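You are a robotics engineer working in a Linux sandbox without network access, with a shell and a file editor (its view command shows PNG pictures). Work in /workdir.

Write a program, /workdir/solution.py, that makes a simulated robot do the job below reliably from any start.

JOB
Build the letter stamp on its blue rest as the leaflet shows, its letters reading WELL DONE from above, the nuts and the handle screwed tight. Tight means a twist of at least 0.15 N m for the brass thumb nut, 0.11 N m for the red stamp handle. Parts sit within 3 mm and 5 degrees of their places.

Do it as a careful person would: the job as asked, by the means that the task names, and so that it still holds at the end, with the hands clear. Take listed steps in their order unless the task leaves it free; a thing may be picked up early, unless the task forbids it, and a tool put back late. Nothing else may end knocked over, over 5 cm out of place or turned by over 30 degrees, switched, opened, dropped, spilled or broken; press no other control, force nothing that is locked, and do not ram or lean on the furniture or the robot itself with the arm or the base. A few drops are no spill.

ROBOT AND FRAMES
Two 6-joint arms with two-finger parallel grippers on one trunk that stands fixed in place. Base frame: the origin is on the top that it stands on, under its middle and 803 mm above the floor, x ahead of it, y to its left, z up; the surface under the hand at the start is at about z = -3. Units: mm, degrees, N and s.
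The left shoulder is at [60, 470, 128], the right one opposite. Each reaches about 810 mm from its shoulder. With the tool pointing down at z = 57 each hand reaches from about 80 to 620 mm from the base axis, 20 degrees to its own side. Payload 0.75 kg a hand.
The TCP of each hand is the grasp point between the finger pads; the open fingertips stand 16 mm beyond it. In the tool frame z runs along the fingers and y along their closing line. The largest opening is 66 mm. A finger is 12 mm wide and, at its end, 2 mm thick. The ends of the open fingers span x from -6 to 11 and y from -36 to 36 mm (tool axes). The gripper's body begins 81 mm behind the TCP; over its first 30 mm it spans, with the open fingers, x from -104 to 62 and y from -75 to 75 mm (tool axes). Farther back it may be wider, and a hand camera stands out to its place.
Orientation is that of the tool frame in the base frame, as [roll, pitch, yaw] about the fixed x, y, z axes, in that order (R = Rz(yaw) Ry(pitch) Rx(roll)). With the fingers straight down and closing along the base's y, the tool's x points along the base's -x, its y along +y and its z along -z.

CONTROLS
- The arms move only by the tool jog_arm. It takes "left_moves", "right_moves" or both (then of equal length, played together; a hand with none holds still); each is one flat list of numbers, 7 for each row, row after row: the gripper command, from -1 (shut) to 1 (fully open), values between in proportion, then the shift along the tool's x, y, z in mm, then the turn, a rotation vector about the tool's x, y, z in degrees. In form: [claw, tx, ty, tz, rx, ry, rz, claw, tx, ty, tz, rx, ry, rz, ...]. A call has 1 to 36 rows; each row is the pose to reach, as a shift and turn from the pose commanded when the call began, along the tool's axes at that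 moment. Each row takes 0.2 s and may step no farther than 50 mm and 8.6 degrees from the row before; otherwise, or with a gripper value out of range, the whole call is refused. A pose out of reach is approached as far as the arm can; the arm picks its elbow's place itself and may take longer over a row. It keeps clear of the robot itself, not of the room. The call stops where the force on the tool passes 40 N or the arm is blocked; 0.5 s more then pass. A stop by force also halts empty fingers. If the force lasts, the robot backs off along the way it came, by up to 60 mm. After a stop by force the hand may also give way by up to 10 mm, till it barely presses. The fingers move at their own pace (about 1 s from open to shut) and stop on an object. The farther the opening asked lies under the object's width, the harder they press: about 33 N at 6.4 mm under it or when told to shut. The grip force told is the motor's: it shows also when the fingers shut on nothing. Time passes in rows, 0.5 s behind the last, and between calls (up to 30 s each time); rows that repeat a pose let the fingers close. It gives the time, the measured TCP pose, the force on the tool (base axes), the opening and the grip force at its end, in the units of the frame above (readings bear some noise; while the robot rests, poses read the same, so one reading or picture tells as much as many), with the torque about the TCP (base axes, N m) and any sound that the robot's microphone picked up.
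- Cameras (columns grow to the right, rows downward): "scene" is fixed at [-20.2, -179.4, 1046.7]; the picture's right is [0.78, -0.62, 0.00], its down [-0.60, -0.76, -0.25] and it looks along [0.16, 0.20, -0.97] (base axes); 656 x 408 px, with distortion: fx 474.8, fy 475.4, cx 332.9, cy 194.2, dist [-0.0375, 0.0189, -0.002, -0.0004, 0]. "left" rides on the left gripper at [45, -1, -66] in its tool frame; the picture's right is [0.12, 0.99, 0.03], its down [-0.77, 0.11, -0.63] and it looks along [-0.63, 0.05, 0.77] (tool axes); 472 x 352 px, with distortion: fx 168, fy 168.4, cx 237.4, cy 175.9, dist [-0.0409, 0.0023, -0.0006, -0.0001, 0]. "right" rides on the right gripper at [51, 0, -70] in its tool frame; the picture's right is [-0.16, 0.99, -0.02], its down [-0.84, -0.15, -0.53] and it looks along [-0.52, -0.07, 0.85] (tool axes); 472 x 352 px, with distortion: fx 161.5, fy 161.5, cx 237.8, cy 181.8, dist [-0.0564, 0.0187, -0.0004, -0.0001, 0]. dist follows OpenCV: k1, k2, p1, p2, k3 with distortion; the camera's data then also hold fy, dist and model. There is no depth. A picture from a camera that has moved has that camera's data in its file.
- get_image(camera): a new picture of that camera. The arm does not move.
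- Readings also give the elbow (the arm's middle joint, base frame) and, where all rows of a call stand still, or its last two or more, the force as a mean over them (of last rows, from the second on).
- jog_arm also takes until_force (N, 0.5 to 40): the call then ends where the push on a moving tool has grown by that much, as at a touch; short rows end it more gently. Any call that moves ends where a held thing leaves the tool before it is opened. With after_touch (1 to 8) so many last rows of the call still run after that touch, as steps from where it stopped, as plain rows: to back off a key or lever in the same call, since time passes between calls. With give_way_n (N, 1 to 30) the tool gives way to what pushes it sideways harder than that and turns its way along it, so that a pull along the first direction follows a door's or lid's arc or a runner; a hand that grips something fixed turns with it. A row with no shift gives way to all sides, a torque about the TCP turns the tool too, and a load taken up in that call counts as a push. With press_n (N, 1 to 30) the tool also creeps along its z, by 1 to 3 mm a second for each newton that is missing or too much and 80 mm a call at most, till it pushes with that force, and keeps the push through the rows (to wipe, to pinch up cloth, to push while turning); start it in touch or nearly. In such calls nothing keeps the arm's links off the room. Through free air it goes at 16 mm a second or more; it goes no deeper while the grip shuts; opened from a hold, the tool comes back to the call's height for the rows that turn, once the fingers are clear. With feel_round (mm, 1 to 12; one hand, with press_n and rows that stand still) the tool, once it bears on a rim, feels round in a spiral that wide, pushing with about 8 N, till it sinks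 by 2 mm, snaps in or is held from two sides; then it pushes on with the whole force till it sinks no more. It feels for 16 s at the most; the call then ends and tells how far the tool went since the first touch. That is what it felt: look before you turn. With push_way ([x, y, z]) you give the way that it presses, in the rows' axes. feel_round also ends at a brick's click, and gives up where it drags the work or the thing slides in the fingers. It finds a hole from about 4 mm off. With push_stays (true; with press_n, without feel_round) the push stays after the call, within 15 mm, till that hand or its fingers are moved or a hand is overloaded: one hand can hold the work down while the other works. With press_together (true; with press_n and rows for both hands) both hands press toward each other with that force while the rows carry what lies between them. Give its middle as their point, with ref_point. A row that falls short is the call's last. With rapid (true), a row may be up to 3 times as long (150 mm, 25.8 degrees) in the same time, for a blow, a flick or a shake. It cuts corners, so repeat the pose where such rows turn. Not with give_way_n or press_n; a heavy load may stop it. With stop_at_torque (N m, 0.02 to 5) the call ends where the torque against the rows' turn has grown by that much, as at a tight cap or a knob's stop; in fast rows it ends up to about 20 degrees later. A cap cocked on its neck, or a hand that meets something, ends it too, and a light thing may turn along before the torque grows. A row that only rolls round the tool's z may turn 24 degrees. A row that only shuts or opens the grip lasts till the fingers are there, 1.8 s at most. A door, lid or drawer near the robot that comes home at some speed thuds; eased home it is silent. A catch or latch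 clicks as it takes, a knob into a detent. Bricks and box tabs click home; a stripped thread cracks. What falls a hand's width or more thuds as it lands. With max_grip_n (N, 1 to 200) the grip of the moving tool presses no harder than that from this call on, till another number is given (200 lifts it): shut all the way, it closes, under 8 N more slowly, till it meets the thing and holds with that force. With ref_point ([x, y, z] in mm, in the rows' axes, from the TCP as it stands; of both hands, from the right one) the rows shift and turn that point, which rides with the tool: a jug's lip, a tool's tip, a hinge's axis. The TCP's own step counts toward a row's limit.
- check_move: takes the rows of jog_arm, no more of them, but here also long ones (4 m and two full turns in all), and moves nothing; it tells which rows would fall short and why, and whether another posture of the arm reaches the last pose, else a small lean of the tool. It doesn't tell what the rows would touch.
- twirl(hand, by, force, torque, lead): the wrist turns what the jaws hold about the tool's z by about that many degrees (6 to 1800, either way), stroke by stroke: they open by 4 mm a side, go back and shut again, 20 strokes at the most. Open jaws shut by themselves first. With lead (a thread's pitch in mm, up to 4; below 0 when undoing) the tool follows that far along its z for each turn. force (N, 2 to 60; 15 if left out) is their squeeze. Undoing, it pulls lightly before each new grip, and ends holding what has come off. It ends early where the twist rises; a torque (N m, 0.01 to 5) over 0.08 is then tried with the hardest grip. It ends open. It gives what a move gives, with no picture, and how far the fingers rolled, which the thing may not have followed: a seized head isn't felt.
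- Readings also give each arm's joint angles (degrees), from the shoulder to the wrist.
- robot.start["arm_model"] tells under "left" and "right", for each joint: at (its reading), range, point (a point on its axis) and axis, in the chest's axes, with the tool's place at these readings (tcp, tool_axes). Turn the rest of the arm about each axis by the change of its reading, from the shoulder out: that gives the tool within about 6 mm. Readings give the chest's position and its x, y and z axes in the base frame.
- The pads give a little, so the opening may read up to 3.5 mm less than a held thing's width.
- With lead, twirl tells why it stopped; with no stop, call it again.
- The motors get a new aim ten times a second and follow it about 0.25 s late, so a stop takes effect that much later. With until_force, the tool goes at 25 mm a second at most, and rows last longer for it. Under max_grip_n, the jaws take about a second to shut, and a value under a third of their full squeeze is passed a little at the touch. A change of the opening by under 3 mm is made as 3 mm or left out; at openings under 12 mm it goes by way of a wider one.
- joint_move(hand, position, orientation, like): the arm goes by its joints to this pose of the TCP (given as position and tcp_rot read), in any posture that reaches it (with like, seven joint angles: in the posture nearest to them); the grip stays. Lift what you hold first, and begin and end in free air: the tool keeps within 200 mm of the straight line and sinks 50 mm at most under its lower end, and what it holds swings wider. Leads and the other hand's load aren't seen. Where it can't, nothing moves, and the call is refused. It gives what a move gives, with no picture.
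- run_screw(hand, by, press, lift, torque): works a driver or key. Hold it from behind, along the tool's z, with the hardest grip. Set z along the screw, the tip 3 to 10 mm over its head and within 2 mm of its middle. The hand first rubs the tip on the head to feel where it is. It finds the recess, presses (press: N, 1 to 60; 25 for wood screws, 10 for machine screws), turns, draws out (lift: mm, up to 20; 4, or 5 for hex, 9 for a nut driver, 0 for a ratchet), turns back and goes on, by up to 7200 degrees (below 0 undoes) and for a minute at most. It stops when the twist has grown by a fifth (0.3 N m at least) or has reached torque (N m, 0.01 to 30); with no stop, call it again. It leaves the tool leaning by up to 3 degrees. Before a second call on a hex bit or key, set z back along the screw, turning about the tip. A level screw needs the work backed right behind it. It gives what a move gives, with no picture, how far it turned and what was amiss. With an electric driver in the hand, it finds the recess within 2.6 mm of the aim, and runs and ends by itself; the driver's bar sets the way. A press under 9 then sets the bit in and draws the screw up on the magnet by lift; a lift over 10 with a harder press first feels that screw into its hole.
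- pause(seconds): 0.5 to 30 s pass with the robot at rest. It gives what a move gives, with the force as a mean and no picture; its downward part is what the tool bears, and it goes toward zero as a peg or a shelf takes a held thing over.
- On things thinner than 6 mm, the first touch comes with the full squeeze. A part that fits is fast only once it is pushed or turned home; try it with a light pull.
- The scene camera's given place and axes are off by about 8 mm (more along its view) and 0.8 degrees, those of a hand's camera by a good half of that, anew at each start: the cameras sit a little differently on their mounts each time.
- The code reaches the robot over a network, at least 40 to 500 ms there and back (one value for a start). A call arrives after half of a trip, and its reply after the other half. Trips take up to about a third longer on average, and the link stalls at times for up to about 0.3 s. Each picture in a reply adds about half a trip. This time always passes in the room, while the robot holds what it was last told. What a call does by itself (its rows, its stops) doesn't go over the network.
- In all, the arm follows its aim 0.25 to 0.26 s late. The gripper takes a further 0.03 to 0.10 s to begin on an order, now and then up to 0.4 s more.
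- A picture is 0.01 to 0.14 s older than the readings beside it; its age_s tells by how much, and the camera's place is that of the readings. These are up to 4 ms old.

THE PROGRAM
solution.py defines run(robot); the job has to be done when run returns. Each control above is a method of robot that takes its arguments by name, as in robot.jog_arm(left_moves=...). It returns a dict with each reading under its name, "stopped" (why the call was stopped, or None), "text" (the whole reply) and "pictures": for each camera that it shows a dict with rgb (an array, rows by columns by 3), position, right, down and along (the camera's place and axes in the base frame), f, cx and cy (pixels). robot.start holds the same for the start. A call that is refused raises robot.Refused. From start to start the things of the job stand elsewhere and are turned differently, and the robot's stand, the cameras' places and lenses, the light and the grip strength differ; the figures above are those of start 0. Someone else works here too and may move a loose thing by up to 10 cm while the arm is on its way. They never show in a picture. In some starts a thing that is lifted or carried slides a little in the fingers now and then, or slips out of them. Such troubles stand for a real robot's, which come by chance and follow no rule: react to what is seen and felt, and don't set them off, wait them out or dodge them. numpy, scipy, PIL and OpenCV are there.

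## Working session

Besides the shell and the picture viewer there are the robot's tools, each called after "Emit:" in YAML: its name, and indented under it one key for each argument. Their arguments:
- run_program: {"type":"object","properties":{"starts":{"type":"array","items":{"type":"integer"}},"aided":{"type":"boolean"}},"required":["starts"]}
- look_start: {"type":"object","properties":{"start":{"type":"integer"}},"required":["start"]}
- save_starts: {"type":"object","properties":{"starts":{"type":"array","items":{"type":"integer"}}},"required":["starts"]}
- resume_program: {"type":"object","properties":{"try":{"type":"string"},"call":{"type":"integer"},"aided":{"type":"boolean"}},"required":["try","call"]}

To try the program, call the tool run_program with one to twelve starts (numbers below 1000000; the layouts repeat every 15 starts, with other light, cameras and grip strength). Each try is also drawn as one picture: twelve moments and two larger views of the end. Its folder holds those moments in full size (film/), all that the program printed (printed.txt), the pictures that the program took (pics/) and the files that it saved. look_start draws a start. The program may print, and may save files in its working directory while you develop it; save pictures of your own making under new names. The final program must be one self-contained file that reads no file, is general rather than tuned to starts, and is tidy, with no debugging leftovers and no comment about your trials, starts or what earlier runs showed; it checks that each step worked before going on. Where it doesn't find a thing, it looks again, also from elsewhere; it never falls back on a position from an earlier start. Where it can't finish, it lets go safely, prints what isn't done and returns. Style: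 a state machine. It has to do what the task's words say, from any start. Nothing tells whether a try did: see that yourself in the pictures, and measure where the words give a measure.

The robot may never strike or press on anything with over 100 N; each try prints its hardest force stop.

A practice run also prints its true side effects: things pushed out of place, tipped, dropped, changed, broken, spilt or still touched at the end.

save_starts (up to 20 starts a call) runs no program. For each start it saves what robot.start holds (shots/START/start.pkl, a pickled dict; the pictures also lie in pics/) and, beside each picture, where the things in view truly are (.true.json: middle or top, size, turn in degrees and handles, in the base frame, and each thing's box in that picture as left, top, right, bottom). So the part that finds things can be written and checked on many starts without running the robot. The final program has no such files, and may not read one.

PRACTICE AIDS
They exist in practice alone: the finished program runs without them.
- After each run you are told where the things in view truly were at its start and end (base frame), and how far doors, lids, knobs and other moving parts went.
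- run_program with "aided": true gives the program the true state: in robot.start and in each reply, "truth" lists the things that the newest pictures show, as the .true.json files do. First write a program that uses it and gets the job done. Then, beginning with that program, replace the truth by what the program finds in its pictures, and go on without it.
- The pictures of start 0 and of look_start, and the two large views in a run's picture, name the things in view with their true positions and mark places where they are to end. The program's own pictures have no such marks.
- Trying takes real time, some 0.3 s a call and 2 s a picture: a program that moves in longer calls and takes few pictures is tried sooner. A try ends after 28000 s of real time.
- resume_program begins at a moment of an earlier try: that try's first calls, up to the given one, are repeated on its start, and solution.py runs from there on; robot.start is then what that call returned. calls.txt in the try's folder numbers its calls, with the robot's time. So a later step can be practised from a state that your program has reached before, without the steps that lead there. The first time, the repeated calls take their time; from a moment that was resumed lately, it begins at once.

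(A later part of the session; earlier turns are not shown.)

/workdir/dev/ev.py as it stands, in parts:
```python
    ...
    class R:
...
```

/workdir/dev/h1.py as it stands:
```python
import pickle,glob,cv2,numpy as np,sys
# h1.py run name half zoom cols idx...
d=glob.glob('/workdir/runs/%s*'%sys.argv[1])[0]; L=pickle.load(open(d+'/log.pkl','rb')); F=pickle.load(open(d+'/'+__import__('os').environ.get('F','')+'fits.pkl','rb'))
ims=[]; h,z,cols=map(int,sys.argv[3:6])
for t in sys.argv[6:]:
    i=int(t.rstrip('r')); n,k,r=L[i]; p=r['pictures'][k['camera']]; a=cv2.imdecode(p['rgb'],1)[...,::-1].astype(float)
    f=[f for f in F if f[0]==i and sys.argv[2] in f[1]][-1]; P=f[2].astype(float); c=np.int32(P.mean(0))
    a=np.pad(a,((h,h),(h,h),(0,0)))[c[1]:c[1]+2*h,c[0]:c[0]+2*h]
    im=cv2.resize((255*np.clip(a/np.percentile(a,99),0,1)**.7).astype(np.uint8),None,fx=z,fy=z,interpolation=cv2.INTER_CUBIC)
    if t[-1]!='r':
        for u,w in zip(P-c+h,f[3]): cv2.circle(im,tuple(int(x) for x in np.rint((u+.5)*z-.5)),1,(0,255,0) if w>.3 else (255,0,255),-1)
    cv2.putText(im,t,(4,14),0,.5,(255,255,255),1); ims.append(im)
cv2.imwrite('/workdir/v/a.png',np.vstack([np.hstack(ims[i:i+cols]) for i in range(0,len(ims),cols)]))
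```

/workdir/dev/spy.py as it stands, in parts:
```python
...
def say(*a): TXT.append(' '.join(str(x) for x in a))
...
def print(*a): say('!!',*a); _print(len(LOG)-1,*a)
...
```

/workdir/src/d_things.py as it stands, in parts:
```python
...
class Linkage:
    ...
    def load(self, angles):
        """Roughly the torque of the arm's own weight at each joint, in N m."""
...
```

```bash
cd /workdir; export OMP_NUM_THREADS=1; cat > dev/walk.py <<'E'
import pickle,re,sys,numpy as np
from scipy.spatial.transform import Rotation as R
for r in sys.argv[1:]:
    L=pickle.load(open('runs/%s/log.pkl'%r,'rb')); T=open('runs/%s/say.txt'%r).read().split('GRASP handle')[0]
    I=[int(x) for x in re.findall(r'twist (\d+) 6 j7',T)]
    def pad(i):
        q=L[i][2]; m=R.from_euler('xyz',q['right_tcp_rot'],degrees=True).as_matrix(); return q['right_position']+m@[3,0,12],m[:,0]
    for i in I:
        if i-1 not in I: p0=pad(i-1)[0]; print('\n',r[-2:],i,end=': ')
        p,x=pad(i); print('%.0f/%.1f'%(100*L[i][2]['right_moment'][2],(p-p0)@x),end=' ')
E
python dev/walk.py 039_start51 039_start53 035_start44; echo; python dev/ev.py 039_start53:260; grep -n "SEAT letter L" runs/039_start53/say.txt | head -1; awk '/GRASP letter L/{c++} c==1' runs/039_start53/say.txt | grep "look\|grip" | cut -c1-170 | head -30
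```

```text
 51 396: 8/0.8 1/1.9 13/2.8 14/3.4 13/3.8 11/4.5 5/5.9 2/9.5 15/10.7 2/14.1 8/14.8 
 51 424: 16/0.2 8/0.2 10/-0.0 9/-0.1 12/0.0 13/-0.1 18/-0.3 21/-0.9 17/-1.9 9/-3.4 4/-5.4 18/-5.4 
 51 441: 29/0.1 24/-0.1 16/-0.9 12/-1.9 7/-2.2 16/-3.2 26/-3.7 21/-4.8 23/-5.8 7/-11.0 
 51 467: 25/0.3 24/-0.1 19/-0.3 11/-0.3 12/-0.6 4/-1.6 20/-2.4 26/-3.3 22/-4.2 4/-5.5 12/-7.3 14/-7.8 
 51 485: 18/0.0 31/-0.3 
 51 556: 11/0.1 19/0.1 17/-0.2 15/-0.5 18/-0.7 25/-0.8 21/-1.0 19/-0.6 19/-0.6 17/-0.7 16/-0.6 18/-0.5 
 51 573: 20/-0.1 17/-0.2 23/-0.5 21/-0.7 22/-0.9 21/-0.9 25/-1.0 24/-1.1 23/-1.0 26/-1.2 20/-1.5 24/-2.0 
 51 590: 26/-0.1 15/-0.4 13/-0.9 5/-1.2 7/-1.7 22/-2.4 28/-3.2 26/-3.6 
 51 606: 19/0.4 27/0.9 20/0.6 19/1.6 7/1.7 -3/2.2 15/2.6 23/3.7 21/4.6 8/6.9 15/8.2 14/9.2 
 51 623: 19/0.4 27/0.4 24/0.2 19/0.1 11/0.0 0/0.2 19/0.4 28/0.5 21/0.1 18/-0.0 10/-0.1 -1/-0.7 
 51 640: 17/-0.2 24/-0.1 22/0.3 18/-0.1 7/0.0 1/0.1 20/-0.0 27/0.1 20/-0.2 14/-0.3 12/-0.9 3/-1.3 
 53 484: 7/0.1 12/0.8 13/0.9 19/1.2 18/1.6 19/2.6 21/3.6 -2/13.9 
 53 509: 23/0.7 17/1.6 10/2.1 6/3.1 8/3.8 21/4.1 21/4.6 22/5.6 7/7.1 1/8.4 15/9.1 13/10.8 
 53 526: 28/0.7 25/1.0 18/0.5 15/0.7 8/1.0 0/1.3 12/1.7 26/2.4 24/3.8 16/5.3 5/11.4 31/11.9 
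 53 624: 1/-0.3 11/-0.4 14/-0.7 23/-0.5 17/-0.5 20/-0.6 17/-0.6 19/-0.7 19/-0.7 19/-0.5 19/-0.4 20/-0.7 
 53 643: 17/-0.7 23/-1.3 24/-1.5 22/-1.8 20/-2.2 13/-2.6 5/-3.1 8/-3.6 12/-4.7 22/-5.0 24/-5.4 27/-5.2 
 53 660: 19/-0.1 21/0.4 17/0.7 10/0.5 -1/-0.2 16/-0.8 25/-1.5 27/-1.8 27/-2.1 
 53 679: 7/-0.2 27/-0.3 26/-0.8 20/-0.7 12/-1.8 5/-1.9 7/-3.0 28/-3.6 25/-4.6 24/-5.9 
 44 440: 12/0.7 17/0.5 27/0.6 25/0.6 17/0.1 13/-0.5 20/-0.8 7/-1.7 7/-1.6 8/-1.8 23/-2.4 31/-2.8 
 44 524: 0/0.4 3/0.2 10/-0.2 11/-0.6 8/-0.8 11/-1.0 10/-1.1 9/-1.1 11/-1.1 8/-0.7 9/-0.6 10/-0.5 
 44 541: 9/-0.5 8/-0.5 18/-0.7 10/-0.9 9/-1.0 12/-1.1 12/-1.2 10/-1.3 12/-1.4 13/-1.4 12/-1.3 11/-1.3 
 44 558: 13/-0.1 15/0.1 12/-0.1 8/-0.1 14/-0.1 12/-0.0 12/-0.2 10/-0.3 17/-0.3 15/-0.2 12/-0.1 17/-0.2 
 44 576: 10/-0.4 16/-0.6 17/-0.8 17/-1.0 21/-1.1 12/-1.2 16/-1.3 17/-1.4 14/-1.1 19/-1.0 22/-0.9 20/-1.1 
 44 593: 14/-0.4 20/-0.7 17/-0.8 19/-0.9 22/-1.5 18/-1.6 16/-1.9 11/-2.5 10/-3.5 1/-4.4 15/-5.4 20/-5.5 
 44 610: 16/-0.1 24/-0.2 19/-0.4 21/-0.3 25/-0.5 29/-0.5 
 44 624: 19/0.0 17/-0.7 7/-1.4 -3/-2.0 18/-2.7 29/-3.2 27/-4.8 
53 re 0.69/1.7/0 fr 0.80/1.2/0 le 0.65/1.9/0 | fr 0.7/1.3 le 1.3/3.3 onrest 0.8/1.2 s=0.962
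197:SEAT letter L t=296 s=0.963
  grip yaw 0 lean 0 cramped 0
 look 141 L:89/0.58/2.9 L:87/0.58/2.2
 look 143 L:88/0.57/1.7 L:90/0.55/1.1
 look 147 L:72/0.75/1.8 re:221/0.63/2.2 fr:229/0.83/2.3 hand (-2.9 0.1 -31.0) 0.1 off (-0.3 1.0 48.3)
 look 149 L:71/0.59/1.6 L:75/0.64/2.2 re:133/0.69/3.5 re:134/0.70/1.6 fr:189/0.80/4.8 fr:187/0.80/0.9 hand (-5.2 0.1 -29.7) 4.0 off (-2.9 0.8 21.7)
 look 154 L:75/0.59/2.9 L:75/0.58/1.5 re:114/0.70/1.3 fr:170/0.80/0.8 hand (-6.5 0.0 -28.6) 5.3 off (0.4 0.2 15.6)
 look 156 L:75/0.60/1.6 L:84/0.54/3.1 re:113/0.74/1.1 fr:178/0.82/0.6 hand (-6.1 0.0 -28.9) 5.0 off (0.9 0.2 20.4)
 look 161 L:75/0.67/0.6 re:111/0.73/1.1 fr:174/0.78/0.3 hand (-6.0 0.0 -29.1) 4.9 off (-0.1 -0.3 14.9)
 look 163 L:75/0.62/2.2 re:114/0.73/1.1 fr:185/0.82/0.9 hand (-5.7 0.1 -29.4) 4.7 off (0.4 -0.2 19.9)
 look 168 L:75/0.66/1.8 re:112/0.72/2.2 fr:174/0.80/1.0 hand (-6.0 0.1 -29.1) 4.9 off (0.8 -0.6 14.8)
 look 170 L:78/0.66/3.2 re:120/0.71/2.1 fr:173/0.84/2.2 hand (-5.7 0.0 -29.4) 4.7 off (0.7 1.3 21.3)
 look 173 L:80/0.60/2.5 L:66/0.64/2.0 re:112/0.72/1.7 fr:169/0.82/0.6 hand (-5.9 -0.0 -29.2) 4.9 off (0.8 0.5 14.7)
 look 175 L:75/0.58/2.0 L:75/0.55/1.2 re:117/0.70/1.0 fr:173/0.82/1.1 hand (-6.1 -0.0 -29.1) 5.2 off (-1.5 0.5 19.9)
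 look 180 L:75/0.64/1.4 re:112/0.73/1.3 fr:167/0.81/0.5 hand (-6.2 -0.0 -28.9) 5.3 off (0.4 -0.1 15.0)
 look 182 L:75/0.60/1.8 L:75/0.63/2.9 re:113/0.75/1.0 fr:180/0.81/0.7 hand (-6.0 -0.0 -29.1) 5.2 off (0.5 0.0 20.0)
 look 185 L:75/0.59/1.7 L:81/0.56/1.7 re:107/0.74/1.3 fr:172/0.80/0.7 hand (-6.1 -0.0 -29.0) 5.3 off (2.2 -0.4 15.0)
 look 187 L:75/0.66/3.1 re:115/0.69/0.9 fr:174/0.83/0.7 hand (-5.8 -0.0 -29.4) 5.1 off (0.4 0.4 19.4)
 look 192 L:75/0.46/2.7 L:69/0.49/3.3 re:117/0.68/1.5 fr:161/0.80/0.8 hand (-6.1 -0.0 -29.1) 5.3 off (1.0 2.6 15.4)
 look 194 L:75/0.58/2.0 L:78/0.54/3.1 re:110/0.74/1.0 fr:190/0.80/0.8 hand (-6.0 -0.0 -29.2) 5.2 off (0.2 -1.2 20.8)
 look 199 L:68/0.56/1.8 L:63/0.63/2.4 re:107/0.72/0.9 fr:174/0.78/0.2 hand (-3.8 -0.0 -32.0) 4.1 off (1.4 -1.4 11.7)
 look 201 L:72/0.63/2.2 re:120/0.68/1.6 fr:182/0.83/0.7 hand (-3.4 -0.0 -32.0) 3.3 off (1.3 0.5 20.6)
 look 206 L:64/0.66/2.4 re:121/0.71/1.9 fr:180/0.79/0.6 hand (-3.7 -0.1 -31.4) 3.1 off (0.9 0.7 12.0)
 look 208 L:73/0.67/1.6 re:125/0.67/1.6 fr:177/0.83/0.8 hand (-3.6 -0.1 -31.5) 3.0 off (-2.3 0.5 18.7)
 look 212 L:58/0.61/1.0 L:59/0.57/2.9 re:118/0.69/1.4 fr:193/0.74/1.0 hand (-3.4 -0.1 -31.6) 2.7 off (-0.7 0.3 10.0)
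 look 214 L:45/0.64/1.6 re:116/0.64/1.0 fr:172/0.75/0.4 hand (-3.6 -0.1 -31.4) 2.8 off (-0.1 0.1 0.5)
 look 217 re:213/0.63/2.8 fr:261/0.76/1.8 L:61/0.76/0.9 off (0.2 -0.3 0.0)
 look 219 | guess 0.43@72,290 0.08@1,359 0.08@-29,100
 look 221 | guess 0.36@72,291 0.01@70,265 0.01@76,265 L:43/0.71/0.9
```

```bash
cd /workdir; export OMP_NUM_THREADS=1; grep "^1[4-9][0-9] \|^20" runs/039_start53/ev.txt | sed 's/re:.*off/off/' | cut -c1-120 | head -8; python dev/h1.py 039_start53 "letter L" 36 6 4 143 147 149 154 161 199 201 212
```

```text
141 close_on<gra L:89/0.58/2.9 L:87/0.58/2.2 s=0.964
143 close_on<gra L:88/0.57/1.7 L:90/0.55/1.1 s=0.964
147 watch<carry L:72/0.75/1.8 off [-0.3  1.  48.3] true [-0.4  1.1] fr 1.1 s=0.963
149 watch<touch L:71/0.59/1.6 L:75/0.64/2.2 off [-2.9  0.8 21.7] true [-0.4  1.1] fr 0.8 s=0.963
154 watch<height L:75/0.59/2.9 L:75/0.58/1.5 off [ 0.4  0.2 15.6] true [3.7 0.7] fr 0.7 s=0.963
156 watch<touch L:75/0.60/1.6 L:84/0.54/3.1 off [ 0.9  0.2 20.4] true [3.7 0.7] fr 0.7 s=0.963
161 watch<height L:75/0.67/0.6 off [-0.1 -0.3 14.9] true [2.5 0.1] fr 0.7 s=0.963
163 watch<touch L:75/0.62/2.2 off [ 0.4 -0.2 19.9] true [2.5 0.1] fr 0.7 s=0.963
```

View /workdir/v/a.png

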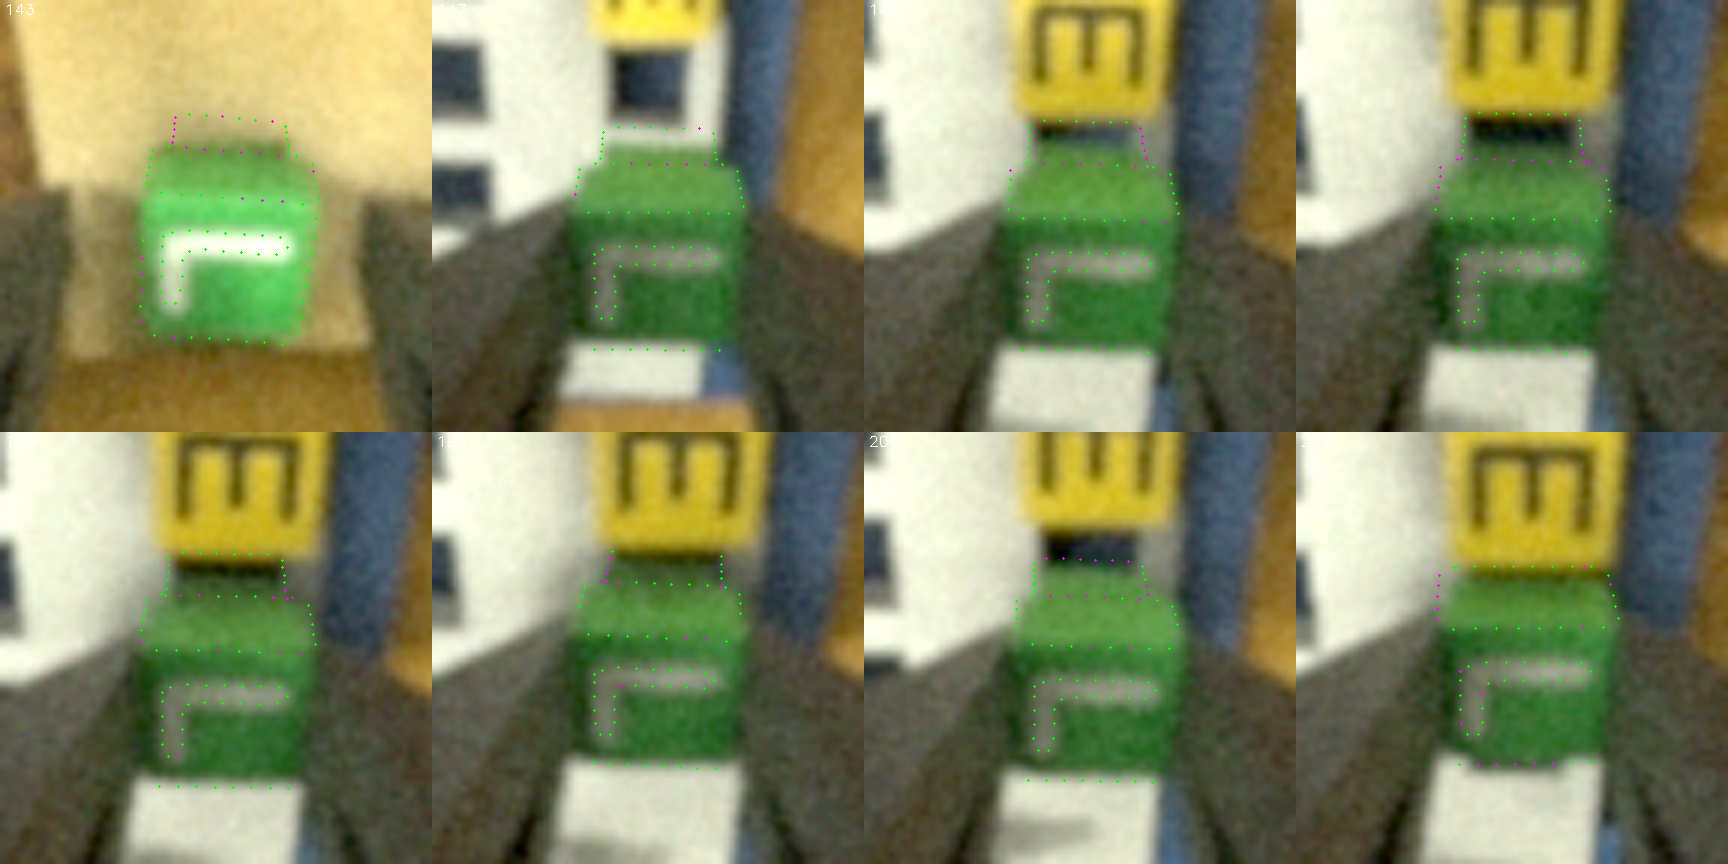

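```bash
cd /workdir; export OMP_NUM_THREADS=1; cat dev/h1.py; for r in 039_start51 035_start44; do I=$(grep -A4 "CARRY letter" runs/$r/say.txt | grep -o "look [0-9]*" | awk '{print $2}' | head -5 | tr '\n' ' '); python dev/h1.py $r letter 30 6 5 $I; cp v/a.png v/$r.png; done; python -c "
import cv2,numpy as np
cv2.imwrite('v/a.png',np.vstack([cv2.imread('v/%s.png'%r) for r in ('039_start51','035_start44')]))"
```

```text
import pickle,glob,cv2,numpy as np,sys
# h1.py run name half zoom cols idx...
d=glob.glob('/workdir/runs/%s*'%sys.argv[1])[0]; L=pickle.load(open(d+'/log.pkl','rb')); F=pickle.load(open(d+'/'+__import__('os').environ.get('F','')+'fits.pkl','rb'))
ims=[]; h,z,cols=map(int,sys.argv[3:6])
for t in sys.argv[6:]:
    i=int(t.rstrip('r')); n,k,r=L[i]; p=r['pictures'][k['camera']]; a=cv2.imdecode(p['rgb'],1)[...,::-1].astype(float)
    f=[f for f in F if f[0]==i and sys.argv[2] in f[1]][-1]; P=f[2].astype(float); c=np.int32(P.mean(0))
    a=np.pad(a,((h,h),(h,h),(0,0)))[c[1]:c[1]+2*h,c[0]:c[0]+2*h]
    im=cv2.resize((255*np.clip(a/np.percentile(a,99),0,1)**.7).astype(np.uint8),None,fx=z,fy=z,interpolation=cv2.INTER_CUBIC)
    if t[-1]!='r':
        for u,w in zip(P-c+h,f[3]): cv2.circle(im,tuple(int(x) for x in np.rint((u+.5)*z-.5)),1,(0,255,0) if w>.3 else (255,0,255),-1)
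    cv2.putText(im,t,(4,14),0,.5,(255,255,255),1); ims.append(im)
cv2.imwrite('/workdir/v/a.png',np.vstack([np.hstack(ims[i:i+cols]) for i in range(0,len(ims),cols)]))
```

View /workdir/v/a.png

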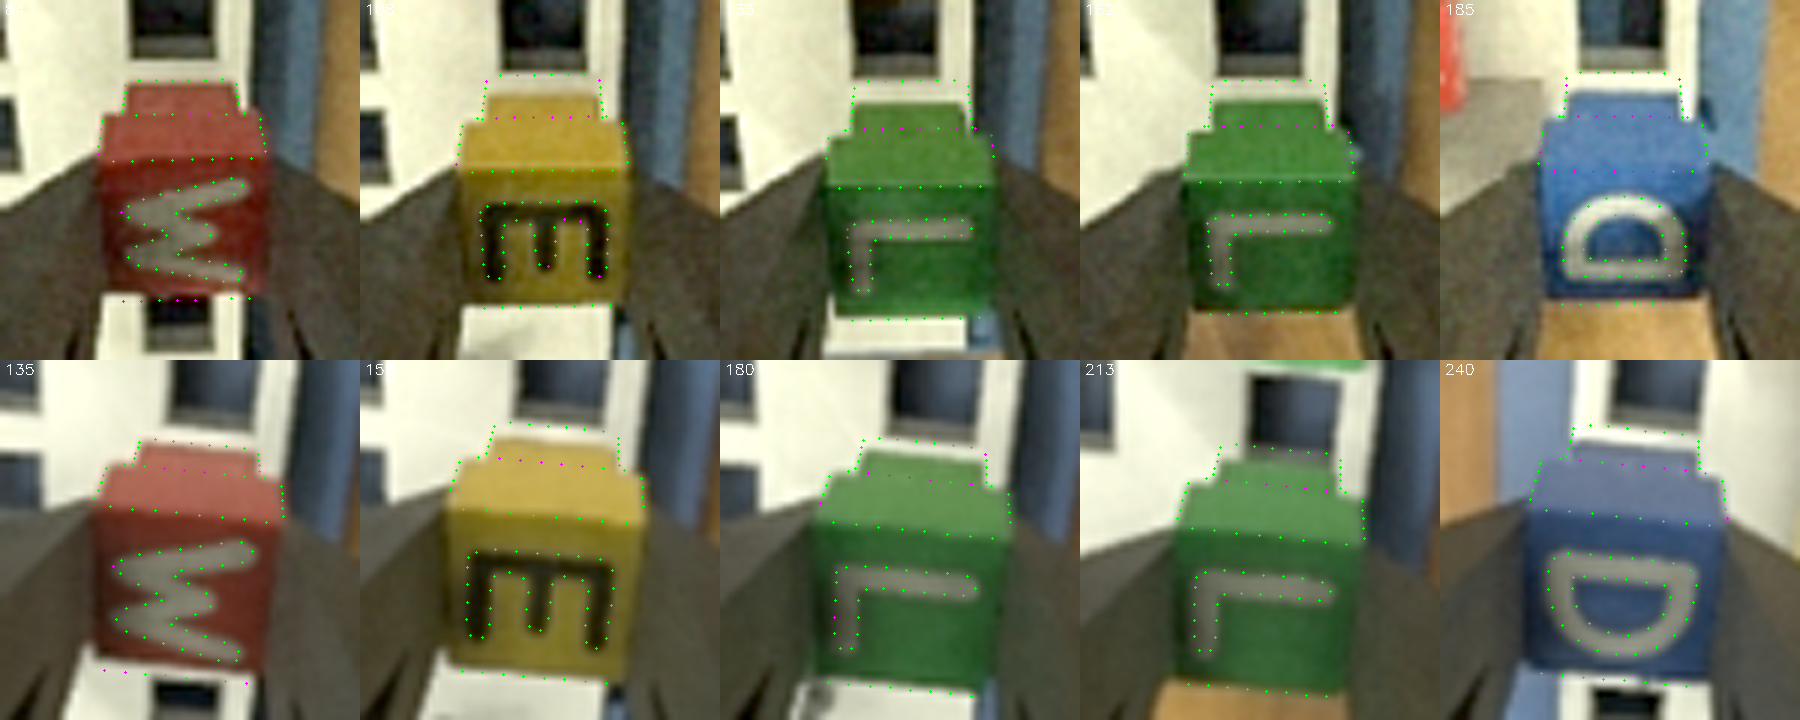

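```bash
cd /workdir && wc -l src/*.py && cat src/a_geom.py src/b_parts.py
```

```text
  216 src/a_geom.py
  134 src/b_parts.py
   63 src/c_belief.py
  133 src/d_things.py
  154 src/e_view.py
  193 src/f_hand.py
  139 src/g_find.py
  156 src/h_parts.py
  193 src/i_bench.py
  436 src/j_job.py
 1817 total
import itertools

import cv2
import numpy as np
from scipy import ndimage
from scipy.spatial import ConvexHull
from scipy.spatial.transform import Rotation


# ---------------------------------------------------------------- geometry

def turn(vector):
    """Rotation matrix of a rotation vector in degrees."""
    return cv2.Rodrigues(np.radians(np.asarray(vector, float)))[0]


def turn_of(matrix):
    axis = np.array([matrix[2, 1] - matrix[1, 2], matrix[0, 2] - matrix[2, 0], matrix[1, 0] - matrix[0, 1]])
    angle = np.arctan2(norm(axis), np.trace(matrix[:3, :3]) - 1)
    if angle > 3:
        return Rotation.from_matrix(matrix[:3, :3]).as_rotvec(degrees=True)
    return unit(axis) * np.degrees(angle)


def pose(place=(0, 0, 0), rotation=None):
    matrix = np.eye(4)
    matrix[:3, 3] = place
    if rotation is not None:
        matrix[:3, :3] = rotation
    return matrix


def flat(x=0.0, y=0.0, z=0.0, yaw=0.0):
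    return pose((x, y, z), turn((0, 0, yaw)))


def leaning(angle):
    """The pose that tips z toward x."""
    return pose(rotation=turn((0, angle, 0)))


def nudge(six):
    """The pose for a shift (mm) and a rotation vector (degrees)."""
    return pose(six[:3], turn(six[3:6]))


def six_of(matrix):
    return np.r_[matrix[:3, 3], turn_of(matrix)]


def inv(matrix):
    return pose(-matrix[:3, :3].T @ matrix[:3, 3], matrix[:3, :3].T)


def apply(matrix, points):
    return np.asarray(points, float) @ matrix[:3, :3].T + matrix[:3, 3]


def yaw_of(matrix):
    return np.degrees(np.arctan2(matrix[1, 0], matrix[0, 0]))


def tilt_of(matrix):
    return np.degrees(np.arccos(np.clip(matrix[2, 2], -1, 1)))


def wrap(angle, period=360.0):
    return (angle + period / 2) % period - period / 2


def norm(vector):
    return np.linalg.norm(vector, axis=-1)


def unit(vector):
    return vector / np.maximum(norm(vector), 1e-9)[..., None]


class Picture:
    """One camera image with its lens; points are given in the camera's axes."""

    def __init__(self, data):
        self.rgb = np.asarray(data["rgb"], np.float32)
        self.height, self.width = self.rgb.shape[:2]
        self.focal = np.array([data["f"], data.get("fy", data["f"])], float)
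        self.centre = np.array([data["cx"], data["cy"]], float)
        self.dist = np.array(data.get("dist", np.zeros(5)), float)
        axes = np.array([data["right"], data["down"], data["along"]], float).T
        self.told = pose(data["position"], Rotation.from_matrix(axes).as_matrix())
        smooth = cv2.blur(self.rgb, (3, 1))
        self.faint = 1.0 + 1.5 * np.median(norm(smooth[1:] - smooth[:-1]))

    def project(self, points):
        depth = np.maximum(points[..., 2], 1.0)
        x, y = points[..., 0] / depth, points[..., 1] / depth
        k1, k2, p1, p2, k3 = self.dist
        r2 = np.minimum(x * x + y * y, 4.5)
        gain = 1 + r2 * (k1 + r2 * (k2 + r2 * k3))
        u = x * gain + 2 * p1 * x * y + p2 * (r2 + 2 * x * x)
        v = y * gain + p1 * (r2 + 2 * y * y) + 2 * p2 * x * y
        return np.stack([u, v], -1) * self.focal + self.centre

    def rays(self, pixels):
        lens = np.array([[self.focal[0], 0, self.centre[0]], [0, self.focal[1], self.centre[1]], [0, 0, 1]])
        stop = (cv2.TERM_CRITERIA_COUNT, 30, 0)
        pixels = np.asarray(pixels, float).reshape(-1, 1, 2)
        flat_rays = cv2.undistortPointsIter(pixels, lens, self.dist, None, None, stop)[:, 0]
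        return np.c_[flat_rays, np.ones(len(flat_rays))]

    def inside(self, pixels, margin=2):
        return ((pixels >= margin) & (pixels <= np.array([self.width, self.height]) - 1 - margin)).all(-1)

    def sample(self, pixels, image=None):
        """Values of the image at a two-dimensional array of pixels."""
        image = self.rgb if image is None else image
        spots = np.clip(pixels, -5, 2000).astype(np.float32)
        return cv2.remap(image, spots, None, cv2.INTER_CUBIC, borderMode=cv2.BORDER_REPLICATE)


# ------------------------------------------------------------------ shapes

ANY = (0.0, 0.0, 0.0)


def rectangle(length, width, x=0.0, y=0.0):
    return np.array([[1, -1], [1, 1], [-1, 1], [-1, -1]]) * [length / 2, width / 2] + [x, y]


def polygon(diameter, x=0.0, y=0.0, sides=16):
    angles = np.arange(sides) * 2 * np.pi / sides
    return np.c_[np.cos(angles), np.sin(angles)] * diameter / 2 / np.cos(np.pi / sides) + [x, y]


class Shape:
    """Points along a rigid thing's edges, and the convex solids that can hide them.

    An edge point has a direction, the normals of its two faces, and a tint: the mix of
    colours that falls off across its outline (ANY where that is not known). Marks are
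    the edges of holes and letters. The level is the height of the edges that show best.
    """

    def __init__(self, spacing, level):
        self.spacing, self.middle, self.radius = spacing, np.array([0.0, 0, level]), 0.0
        self.rows, self.solids, self.holes = [], [], []

    def edge(self, start, end, face, other, tint, outline_only=False, mark=False):
        count = max(1, int(norm(end - start) / self.spacing + 0.37))
        for share in (np.arange(count) + 0.8) / (count + 0.6):
            self.rows.append(np.r_[start + share * (end - start), unit(end - start), face, other, tint, outline_only, mark])

    def prism(self, corners, low, high, tint=ANY, foot=True, creases=True):
        up = np.array([0.0, 0, 1])
        sides = np.roll(corners, -1, 0) - corners
        normals = unit(np.c_[sides[:, 1], -sides[:, 0], np.zeros(len(sides))])
        for i, (a, b) in enumerate(zip(corners, np.roll(corners, -1, 0))):
            self.edge(np.r_[a, high], np.r_[b, high], up, normals[i], tint, not creases)
            self.edge(np.r_[a, low], np.r_[a, high], normals[i - 1], normals[i], tint, not creases or len(corners) > 4)
            if foot:
                self.edge(np.r_[a, low], np.r_[b, low], normals[i], -up, tint, not creases)
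        limits = np.r_[(normals[:, :2] * corners).sum(1), high, -low]
        self.solids.append((np.vstack([normals, up, -up]), limits))

    def hole(self, corners, high, tint=ANY):
        self.holes.append(np.r_[corners.mean(0), high])
        for a, b in zip(corners, np.roll(corners, -1, 0)):
            wall = unit(np.array([a[1] - b[1], b[0] - a[0], 0]))
            self.edge(np.r_[b, high], np.r_[a, high], np.array([0.0, 0, 1]), wall, tint, mark=True)

    def lump(self, corners):
        planes = np.unique(ConvexHull(corners).equations.round(4), axis=0)
        self.solids.append((planes[:, :3], -planes[:, 3]))

    def lathe(self, profile, tint, sides=24):
        """A convex turned solid, given by its diameter at several heights."""
        rings = np.array([np.insert(polygon(width, sides=sides), 2, height, axis=1) for height, width in profile])
        onward, up = np.roll(rings, -1, 1), np.tile([0.0, 0, 1], (1, sides, 1))
        faces = np.vstack([-up, unit(np.cross((onward - rings)[:-1], np.diff(rings, axis=0))), up])
        for i, j in np.ndindex(len(rings), sides):
            self.edge(rings[i, j], onward[i, j], faces[i + 1, j], faces[i, j], tint, True)
            if i:
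                self.edge(rings[i - 1, j], rings[i, j], faces[i, j - 1], faces[i, j], tint, True)
        self.lump(rings.reshape(-1, 3))

    def done(self):
        self.rows = np.array(self.rows)
        self.radius = norm(self.rows[:, :3]).max()
        return self

    def seen_from(self, eye):
        """Edge points, their directions and tints, and which of them face the eye.

        Each direction is signed so that the thing lies to its left, seen from the eye.
        """
        points, along, face, other, tint = (self.rows[:, i:i + 3] for i in range(0, 15, 3))
        sight = eye - points
        first, second = (sight * face).sum(1) > 0, (sight * other).sum(1) > 0
        facing = np.where(self.rows[:, 15] > 0, first ^ second, first | second)
        along = along * np.where(first, 1, -1)[:, None]
        plain = first & second & ((face[:, 2] < 0.9) | (tint.sum(1) < 0.9))
        return points, along, tint * ~plain[:, None], facing

    def gap(self, points):
        """About how far the nearest of the points lies outside the solids."""
        return min((points @ normals.T - limits).max(1).min() for normals, limits in self.solids)

    def hides(self, eye, points, grown=-0.1):
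        """Which of the points lie behind this shape, grown by so much, seen from the eye."""
        sight = eye - points
        hidden = np.zeros(len(points), bool)
        for normals, limits in self.solids:
            speed = sight @ normals.T + 1e-9
            reach = (limits + grown - points @ normals.T) / speed
            enter = np.where(speed < 0, reach, 0).max(1)
            leave = np.where(speed > 0, reach, 1).min(1)
            hidden |= np.maximum(enter, 0) < leave
        return hidden


# The parts at their nominal size, in mm. Each part's origin is the middle of its underside.
REST_LENGTH, REST_WIDTH, REST_FLOOR = 176.67, 84.01, 7.29
LEDGE_FROM, LEDGE_TO, LEDGE_WIDTH, LEDGE_TOP = 50.36, 74.34, 60.02, 15.25
WALL_THICK, WALL_TOP = 3.06, 21.22
FRAME_LENGTH, FRAME_WIDTH, FRAME_THICK = 144.00, 55.58, 9.67
SLOT_WIDTH, SLOT_PITCH, ROW_PITCH = 14.44, 20.09, 32.58
STUD_AT, STUD_WIDTH, STUD_TOP, COLLAR_WIDTH, COLLAR_TOP = 57.49, 5.44, 37.17, 9.34, 20.89
PLATE_LENGTH, PLATE_WIDTH, PLATE_THICK, PLATE_HOLE, PLATE_STUD_TOP = 143.85, 53.42, 8.66, 7.09, 15.88
HEAD_WIDTH, STEM_WIDTH, STEM_TOP, BLOCK_TOP = 16.84, 13.20, 14.06, 25.05
NUT_WIDTH, NUT_TOP, NUT_HOLE, BOSS_WIDTH, BOSS_TOP = 21.70, 12.20, 7.70, 14.00, 3.10
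HANDLE_FOOT = ((0, 20), (12, 20), (18, 15))
HANDLE_KNOB = ((18, 15), (26.3, 30), (38.2, 30.9), (40.5, 25), (42, 8))
THREAD_PITCH = 1.0
BOARD_TOP, RUNNER_TOP = 8.3, 17.2

PALE, DARK = (0.1, 0.3, 0.9), (-0.6, -0.6, -0.3)
BLUE, RED, BRIGHT = (-0.8, -0.1, 0.6), (0.45, -0.9, 0.0), (0.6, 0.6, 0.5)


def slot_place(row, column):
    """The middle of a slot in the frame's axes: x runs along the words, y up the letters."""
    return (column - 1.5) * SLOT_PITCH, (0.5 - row) * ROW_PITCH


def rest_shape():
    shape = Shape(3.0, REST_FLOOR)
    shape.prism(rectangle(REST_LENGTH, REST_WIDTH), 0, REST_FLOOR, BLUE)
    length, middle = LEDGE_TO - LEDGE_FROM, (LEDGE_TO + LEDGE_FROM) / 2
    for end in (-1, 1):
        shape.prism(rectangle(length, LEDGE_WIDTH, end * middle), REST_FLOOR, LEDGE_TOP)
        shape.prism(rectangle(WALL_THICK, LEDGE_WIDTH + 2 * WALL_THICK, end * (LEDGE_TO + WALL_THICK / 2)),
                    REST_FLOOR, WALL_TOP)
        for side in (-1, 1):
            shape.prism(rectangle(length, WALL_THICK, end * middle, side * (LEDGE_WIDTH + WALL_THICK) / 2),
                        REST_FLOOR, WALL_TOP)
    return shape.done()


def frame_shape():
    shape = Shape(3.0, FRAME_THICK)
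    shape.prism(rectangle(FRAME_LENGTH, FRAME_WIDTH), 0, FRAME_THICK, PALE)
    for row, column in itertools.product(range(2), range(4)):
        shape.hole(rectangle(SLOT_WIDTH, SLOT_WIDTH, *slot_place(row, column)), FRAME_THICK, PALE)
    for x in (-STUD_AT, STUD_AT):
        shape.prism(polygon(COLLAR_WIDTH, x, sides=12), FRAME_THICK, COLLAR_TOP, foot=False)
        shape.prism(polygon(STUD_WIDTH, x, sides=12), COLLAR_TOP, STUD_TOP, foot=False)
    return shape.done()


def stack_shape():
    shape, top = Shape(3.0, COLLAR_TOP), COLLAR_TOP + PLATE_THICK
    shape.prism(rectangle(FRAME_LENGTH, FRAME_WIDTH), 0, FRAME_THICK, PALE)
    shape.prism(rectangle(PLATE_LENGTH, PLATE_WIDTH), COLLAR_TOP, top)
    for x in (-STUD_AT, 0, STUD_AT):
        shape.prism(polygon(STUD_WIDTH, x, sides=12), top, STUD_TOP, PALE, foot=False, creases=False)
    return shape.done()


def plate_shape():
    shape = Shape(3.0, PLATE_THICK)
    shape.prism(rectangle(PLATE_LENGTH, PLATE_WIDTH), 0, PLATE_THICK)
    for x in (-STUD_AT, STUD_AT):
        shape.hole(polygon(PLATE_HOLE, x, sides=12), PLATE_THICK)
    shape.prism(polygon(STUD_WIDTH, sides=12), PLATE_THICK, PLATE_STUD_TOP, PALE, creases=False)
    return shape.done()


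def arc(x, width, start, end):
    angles = np.radians(np.linspace(start, end, 25))
    return list(zip(x + width * np.cos(angles), 5.4 * np.sin(angles)))


DARK_LETTERS = "EA"
STROKES = {
    "W": [[(-5.4, 5.4), (-2.7, -5.4), (0, 2.2), (2.7, -5.4), (5.4, 5.4)]],
    "E": [[(4, 5.4), (-3.8, 5.4), (-3.8, -5.4), (4, -5.4)], [(-3.8, 0), (2.6, 0)]],
    "L": [[(-3.5, 5.4), (-3.5, -5.4), (4, -5.4)]],
    "D": [[(-3.5, 5.4), (-3.5, -5.4)] + arc(-1, 5.5, -90, 90) + [(-3.5, 5.4)]],
    "O": [arc(0, 4.4, 0, 360)],
    "N": [[(-3.8, -5.4), (-3.8, 5.4), (3.8, -5.4), (3.8, 5.4)]],
    "A": [[(-4.4, -5.4), (0, 5.4), (4.4, -5.4)], [(-2.7, -1.6), (2.7, -1.6)]],
    "T": [[(-4.4, 5.4), (4.4, 5.4)], [(0, 5.4), (0, -5.4)]],
}


def glyph(letter):
    """A picture of the letter, 20 mm square at 20 pixels a mm, with rows along y."""
    sheet = np.zeros((401, 401), np.uint8)
    return cv2.polylines(sheet, [np.int32(np.rint(np.multiply(stroke, 20) + 200)) for stroke in STROKES[letter]], False, 1, 41)


def block_shape(letter):
    shape = Shape(2.0, BLOCK_TOP)
    shape.prism(rectangle(HEAD_WIDTH, HEAD_WIDTH), STEM_TOP, BLOCK_TOP)
    shape.prism(rectangle(STEM_WIDTH, STEM_WIDTH), 0, STEM_TOP)
    for contour in cv2.findContours(glyph(letter), cv2.RETR_LIST, cv2.CHAIN_APPROX_NONE)[0]:
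        corners = np.insert(contour[::-36, 0] / 20 - 10, 2, BLOCK_TOP, axis=1)
        for start, end in zip(corners, np.roll(corners, -1, 0)):
            shape.edge(start, end, (0, 0, 1), (0, 0, -1), DARK if letter in DARK_LETTERS else BRIGHT, mark=True)
    return shape.done()


def nut_shape():
    shape = Shape(2.0, NUT_TOP)
    shape.prism(polygon(NUT_WIDTH, sides=18), BOSS_TOP, NUT_TOP)
    shape.prism(polygon(BOSS_WIDTH, sides=12), 0, BOSS_TOP)
    shape.hole(polygon(NUT_HOLE, sides=14), NUT_TOP)
    return shape.done()


def handle_shape():
    shape = Shape(2.0, HANDLE_KNOB[2][0])
    shape.lathe(HANDLE_FOOT, RED)
    shape.lathe(HANDLE_KNOB, RED)
    return shape.done()


def finger_shape(opening):
    """Both fingers in the tool's axes: three straight outline edges each, and their bulk."""
    shape = Shape(4.0, 0.0)
    tip, heel, root = np.array([[8.4, -0.25, 16.0], [-1.55, -0.25, 16.0], [-23.7, 5.95, -44.2]])
    nail, back = np.array([[8.4, 1.8, 16.0], [17.2, 21.85, -29.2]])
    blade = [tip, heel, root, nail, (-1.5, 1.5, 16), (20, 6, -44), (20, 28, -44), (-23.5, 28, -44)]
    knuckle = [(x, y, z) for x, z in ((19, -36), (33, -52), (33, -80), (-30, -80), (-23, -44)) for y in (6, 45)]
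    for side in (-1, 1):
        def placed(points):
            return np.add(points, (0, opening / 2, 0)) * (1, side, 1)
        for start, end in ((root, heel), (heel, tip), (nail, back)):
            shape.edge(*placed([end, start])[::side], (1, 0, 0), (-1, 0, 0), DARK)
        shape.lump(placed(blade))
        shape.lump(placed(knuckle))
    return shape.done()
```

```bash
cd /workdir && cat src/c_belief.py src/d_things.py
```

```text
# ------------------------------------------------------------------ belief

class Belief:
    """One Gaussian over all that is only roughly known: the arms' errors, the cameras'
    mounts, the parts' common scale and each thing's pose. Entries are kept by key."""

    def __init__(self):
        self.mean, self.cov, self.slots = np.zeros(0), np.zeros((0, 0)), {}
        self.asked = set()

    def __getitem__(self, key):
        self.asked.add(key)
        return self.mean[self.slots[key]]

    def reset(self, key, spread):
        """Start the entry afresh: zero, give or take the spread."""
        if key not in self.slots:
            self.slots[key] = len(self.mean) + np.arange(len(spread))
            self.mean = np.pad(self.mean, (0, len(spread)))
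            self.cov = np.pad(self.cov, (0, len(spread)))
        self.fade(key, spread, 0.0)

    def fade(self, key, spread, kept):
        """Forget all but a share of what was learnt about the entry."""
        slot = self.slots[key]
        self.mean[slot] *= kept
        self.cov[slot] *= kept
        self.cov[:, slot] *= kept
        self.loosen(key, np.multiply(spread, np.sqrt(1 - kept ** 2)))

    def loosen(self, key, spread):
        slot = self.slots[key]
        self.cov[slot, slot] += np.square(spread)

    def slope(self, function):
        """The function's value and its derivative by the entries that it reads."""
        self.asked = set()
        value = function()
        slope = np.zeros((len(value), len(self.mean)))
        for i in np.concatenate([self.slots[key] for key in self.asked]):
            self.mean[i] += 0.01
            slope[:, i] = (function() - value) / 0.01
            self.mean[i] -= 0.01
        return value, slope

    def learn(self, function, weight, pull, floor):
        """Take in that the function's value is about zero (an iterated Kalman step).

        weight and pull are the measurement's normal equations, floor its least error.
        """
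        before = self.mean.copy()
        for _ in range(4):
            value, slope = self.slope(function)
            spread = slope @ self.cov @ slope.T + np.diag(np.square(floor))
            gain = self.cov @ slope.T @ np.linalg.inv(np.eye(len(value)) + weight @ spread)
            after = before + gain @ (pull - weight @ (value + slope @ (before - self.mean)))
            change, self.mean = abs(after - self.mean).max(), after
            if change < 0.5:
                break
        self.cov = self.cov - gain @ weight @ slope @ self.cov
        self.cov = (self.cov + self.cov.T) / 2


class Table:
    known = True

    def __init__(self, belief):
        self.belief = belief
        belief.reset(self, [4.0])

    def pose(self):
        return flat(z=self.belief[self][0] - 4.0)


class Fingers:
    """A hand's fingers as a thing to be seen."""

    name, shaky, slack = "fingers", 1.0, 0.0

    def __init__(self, hand):
        self.hand, self.pose, self.shape = hand, hand.pose, finger_shape(hand.opening)

    def stir(self):
        """An earlier look may have misled about how the camera sits on the hand."""
        self.hand.belief.loosen((self.hand.side, "mount"), (2.0, 2.0, 4.0, 0.3, 0.3, 0.3))

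    @staticmethod
    def scale():
        return 1.0

    size = scale


class Stack:
    """The frame with the plate on it, seen as one thing: their edges are easily taken for each other."""

    name, shaky, slack, shape, placed = "stack", 3.0, 0.4, stack_shape(), True

    def __init__(self, frame, plate):
        self.pose, self.size, self.stir, self.members = frame.pose, frame.size, frame.stir, (frame, plate)


class Linkage:
    """The kinematics of one arm, from its told model."""

    JOINTS = [0, 1, 3, 4, 5, 6]

    def __init__(self, model, chest):
        self.at, self.range, points, axes = (np.array(model[key], float)[self.JOINTS]
                                             for key in ("at", "range", "point", "axis"))
        self.points, self.axes = points + chest, unit(axes)
        self.tool = pose(np.add(model["tcp"], chest), Rotation.from_matrix(np.transpose(model["tool_axes"])).as_matrix())

    def chain(self, angles):
        """The tool's pose, and each joint's axis and a point on it."""
        rotation, shift, axes, points = np.eye(3), np.zeros(3), [], []
        for axis, point, angle in zip(self.axes, self.points, angles - self.at):
            axes.append(rotation @ axis)
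            points.append(rotation @ point + shift)
            rotation = rotation @ turn(axis * angle)
            shift = points[-1] - rotation @ point
        return pose(shift, rotation) @ self.tool, np.array(axes), np.array(points)

    def slope(self, angles):
        """The tool's pose, and its shift and turn for a degree of each joint."""
        tool, axes, points = self.chain(angles)
        return tool, np.vstack([np.radians(np.cross(axes, tool[:3, 3] - points).T), axes.T])

    def load(self, angles):
        """Roughly the torque of the arm's own weight at each joint, in N m."""
        tool, axes, points = self.chain(angles)
        torques = np.zeros(6)
        for joint, end in ((1, points[2]), (2, points[4]), (4, tool[:3, 3])):
            lever = (points[joint] + end) / 2 - points[:joint + 1]
            torques[:joint + 1] += 0.0075 * (lever[:, 0] * axes[:joint + 1, 1] - lever[:, 1] * axes[:joint + 1, 0])
        return torques

    def solve(self, goal, angles):
        """Joint angles near the given ones that reach the goal, or None; the last joint is left free."""
        weights = np.array([1, 1, 1, 4, 4, 4.0])
        for _ in range(60):
            tool, slope = self.slope(angles)
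            miss = np.r_[goal[:3, 3] - tool[:3, 3], turn_of(goal @ inv(tool))] * weights
            if norm(miss) < 0.003:
                return angles
            slope = slope * weights[:, None]
            step = np.linalg.solve(slope.T @ slope + 0.01 * np.eye(6), slope.T @ miss)
            angles = angles + step * min(1, 20 / abs(step).max())
            angles[:5] = np.clip(angles[:5], *self.range[:5].T)
        return None


class Arm:
    """Where a hand and its camera truly are: the readings, corrected by the believed errors."""

    PLAY = (0.25, 0.25, 0.25, 0.1, 0.1, 0.1)
    known = True

    def __init__(self, belief, side, start):
        self.belief, self.side = belief, side
        self.linkage = Linkage(start["arm_model"][side], np.round(start["chest position"]))
        belief.reset((side, "joints"), (0.9, 0.9, 0.9, 2.4, 1.5, 2.2))
        belief.reset((side, "sag"), (0.001, 0.15, 0.2, 0.4, 0.4, 0.001))
        belief.reset((side, "stand"), (3.0, 3.0, 2.5, 0.5, 0.5, 0.3))
        belief.reset((side, "mount"), (3.0, 3.0, 8.0, 0.4, 0.4, 0.4))
        belief.reset((side, "play"), self.PLAY)
        self.read = None
        self.take(start)
        self.mount = inv(self.read) @ Picture(start["pictures"][side]).told

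    def take(self, reply):
        """Take over the readings of a reply."""
        rotation = Rotation.from_euler("xyz", reply[self.side + "_tcp_rot"], degrees=True).as_matrix()
        self.opening = reply[self.side + "_width"]
        self.read_at(pose(reply[self.side + "_position"], rotation),
                     np.array(reply[self.side + "_joint angles"], float)[Linkage.JOINTS])

    def read_at(self, tool, angles):
        """Take over a reading of the tool's pose, which is finer than that of the angles."""
        if self.read is not None:
            travel = norm(six_of(inv(self.read) @ tool) * (1, 1, 1, 2, 2, 2))
            self.belief.fade((self.side, "play"), self.PLAY, np.exp(-travel / 60))
        solved = self.linkage.solve(tool, angles)
        self.read, self.angles = tool, angles if solved is None or abs(solved - angles).max() > 1 else solved
        self.load = self.linkage.load(self.angles)

    def pose(self, angles=None):
        angles, load = (self.angles, self.load) if angles is None else (angles, self.linkage.load(angles))
        joints, sag, stand, play = (self.belief[self.side, key] for key in ("joints", "sag", "stand", "play"))
        shoulder = pose(self.linkage.points[0])
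        return shoulder @ nudge(stand) @ inv(shoulder) @ self.linkage.chain(angles + joints + sag * load)[0] @ nudge(play)

    def camera(self):
        return self.pose() @ self.mount @ nudge(self.belief[self.side, "mount"])
```

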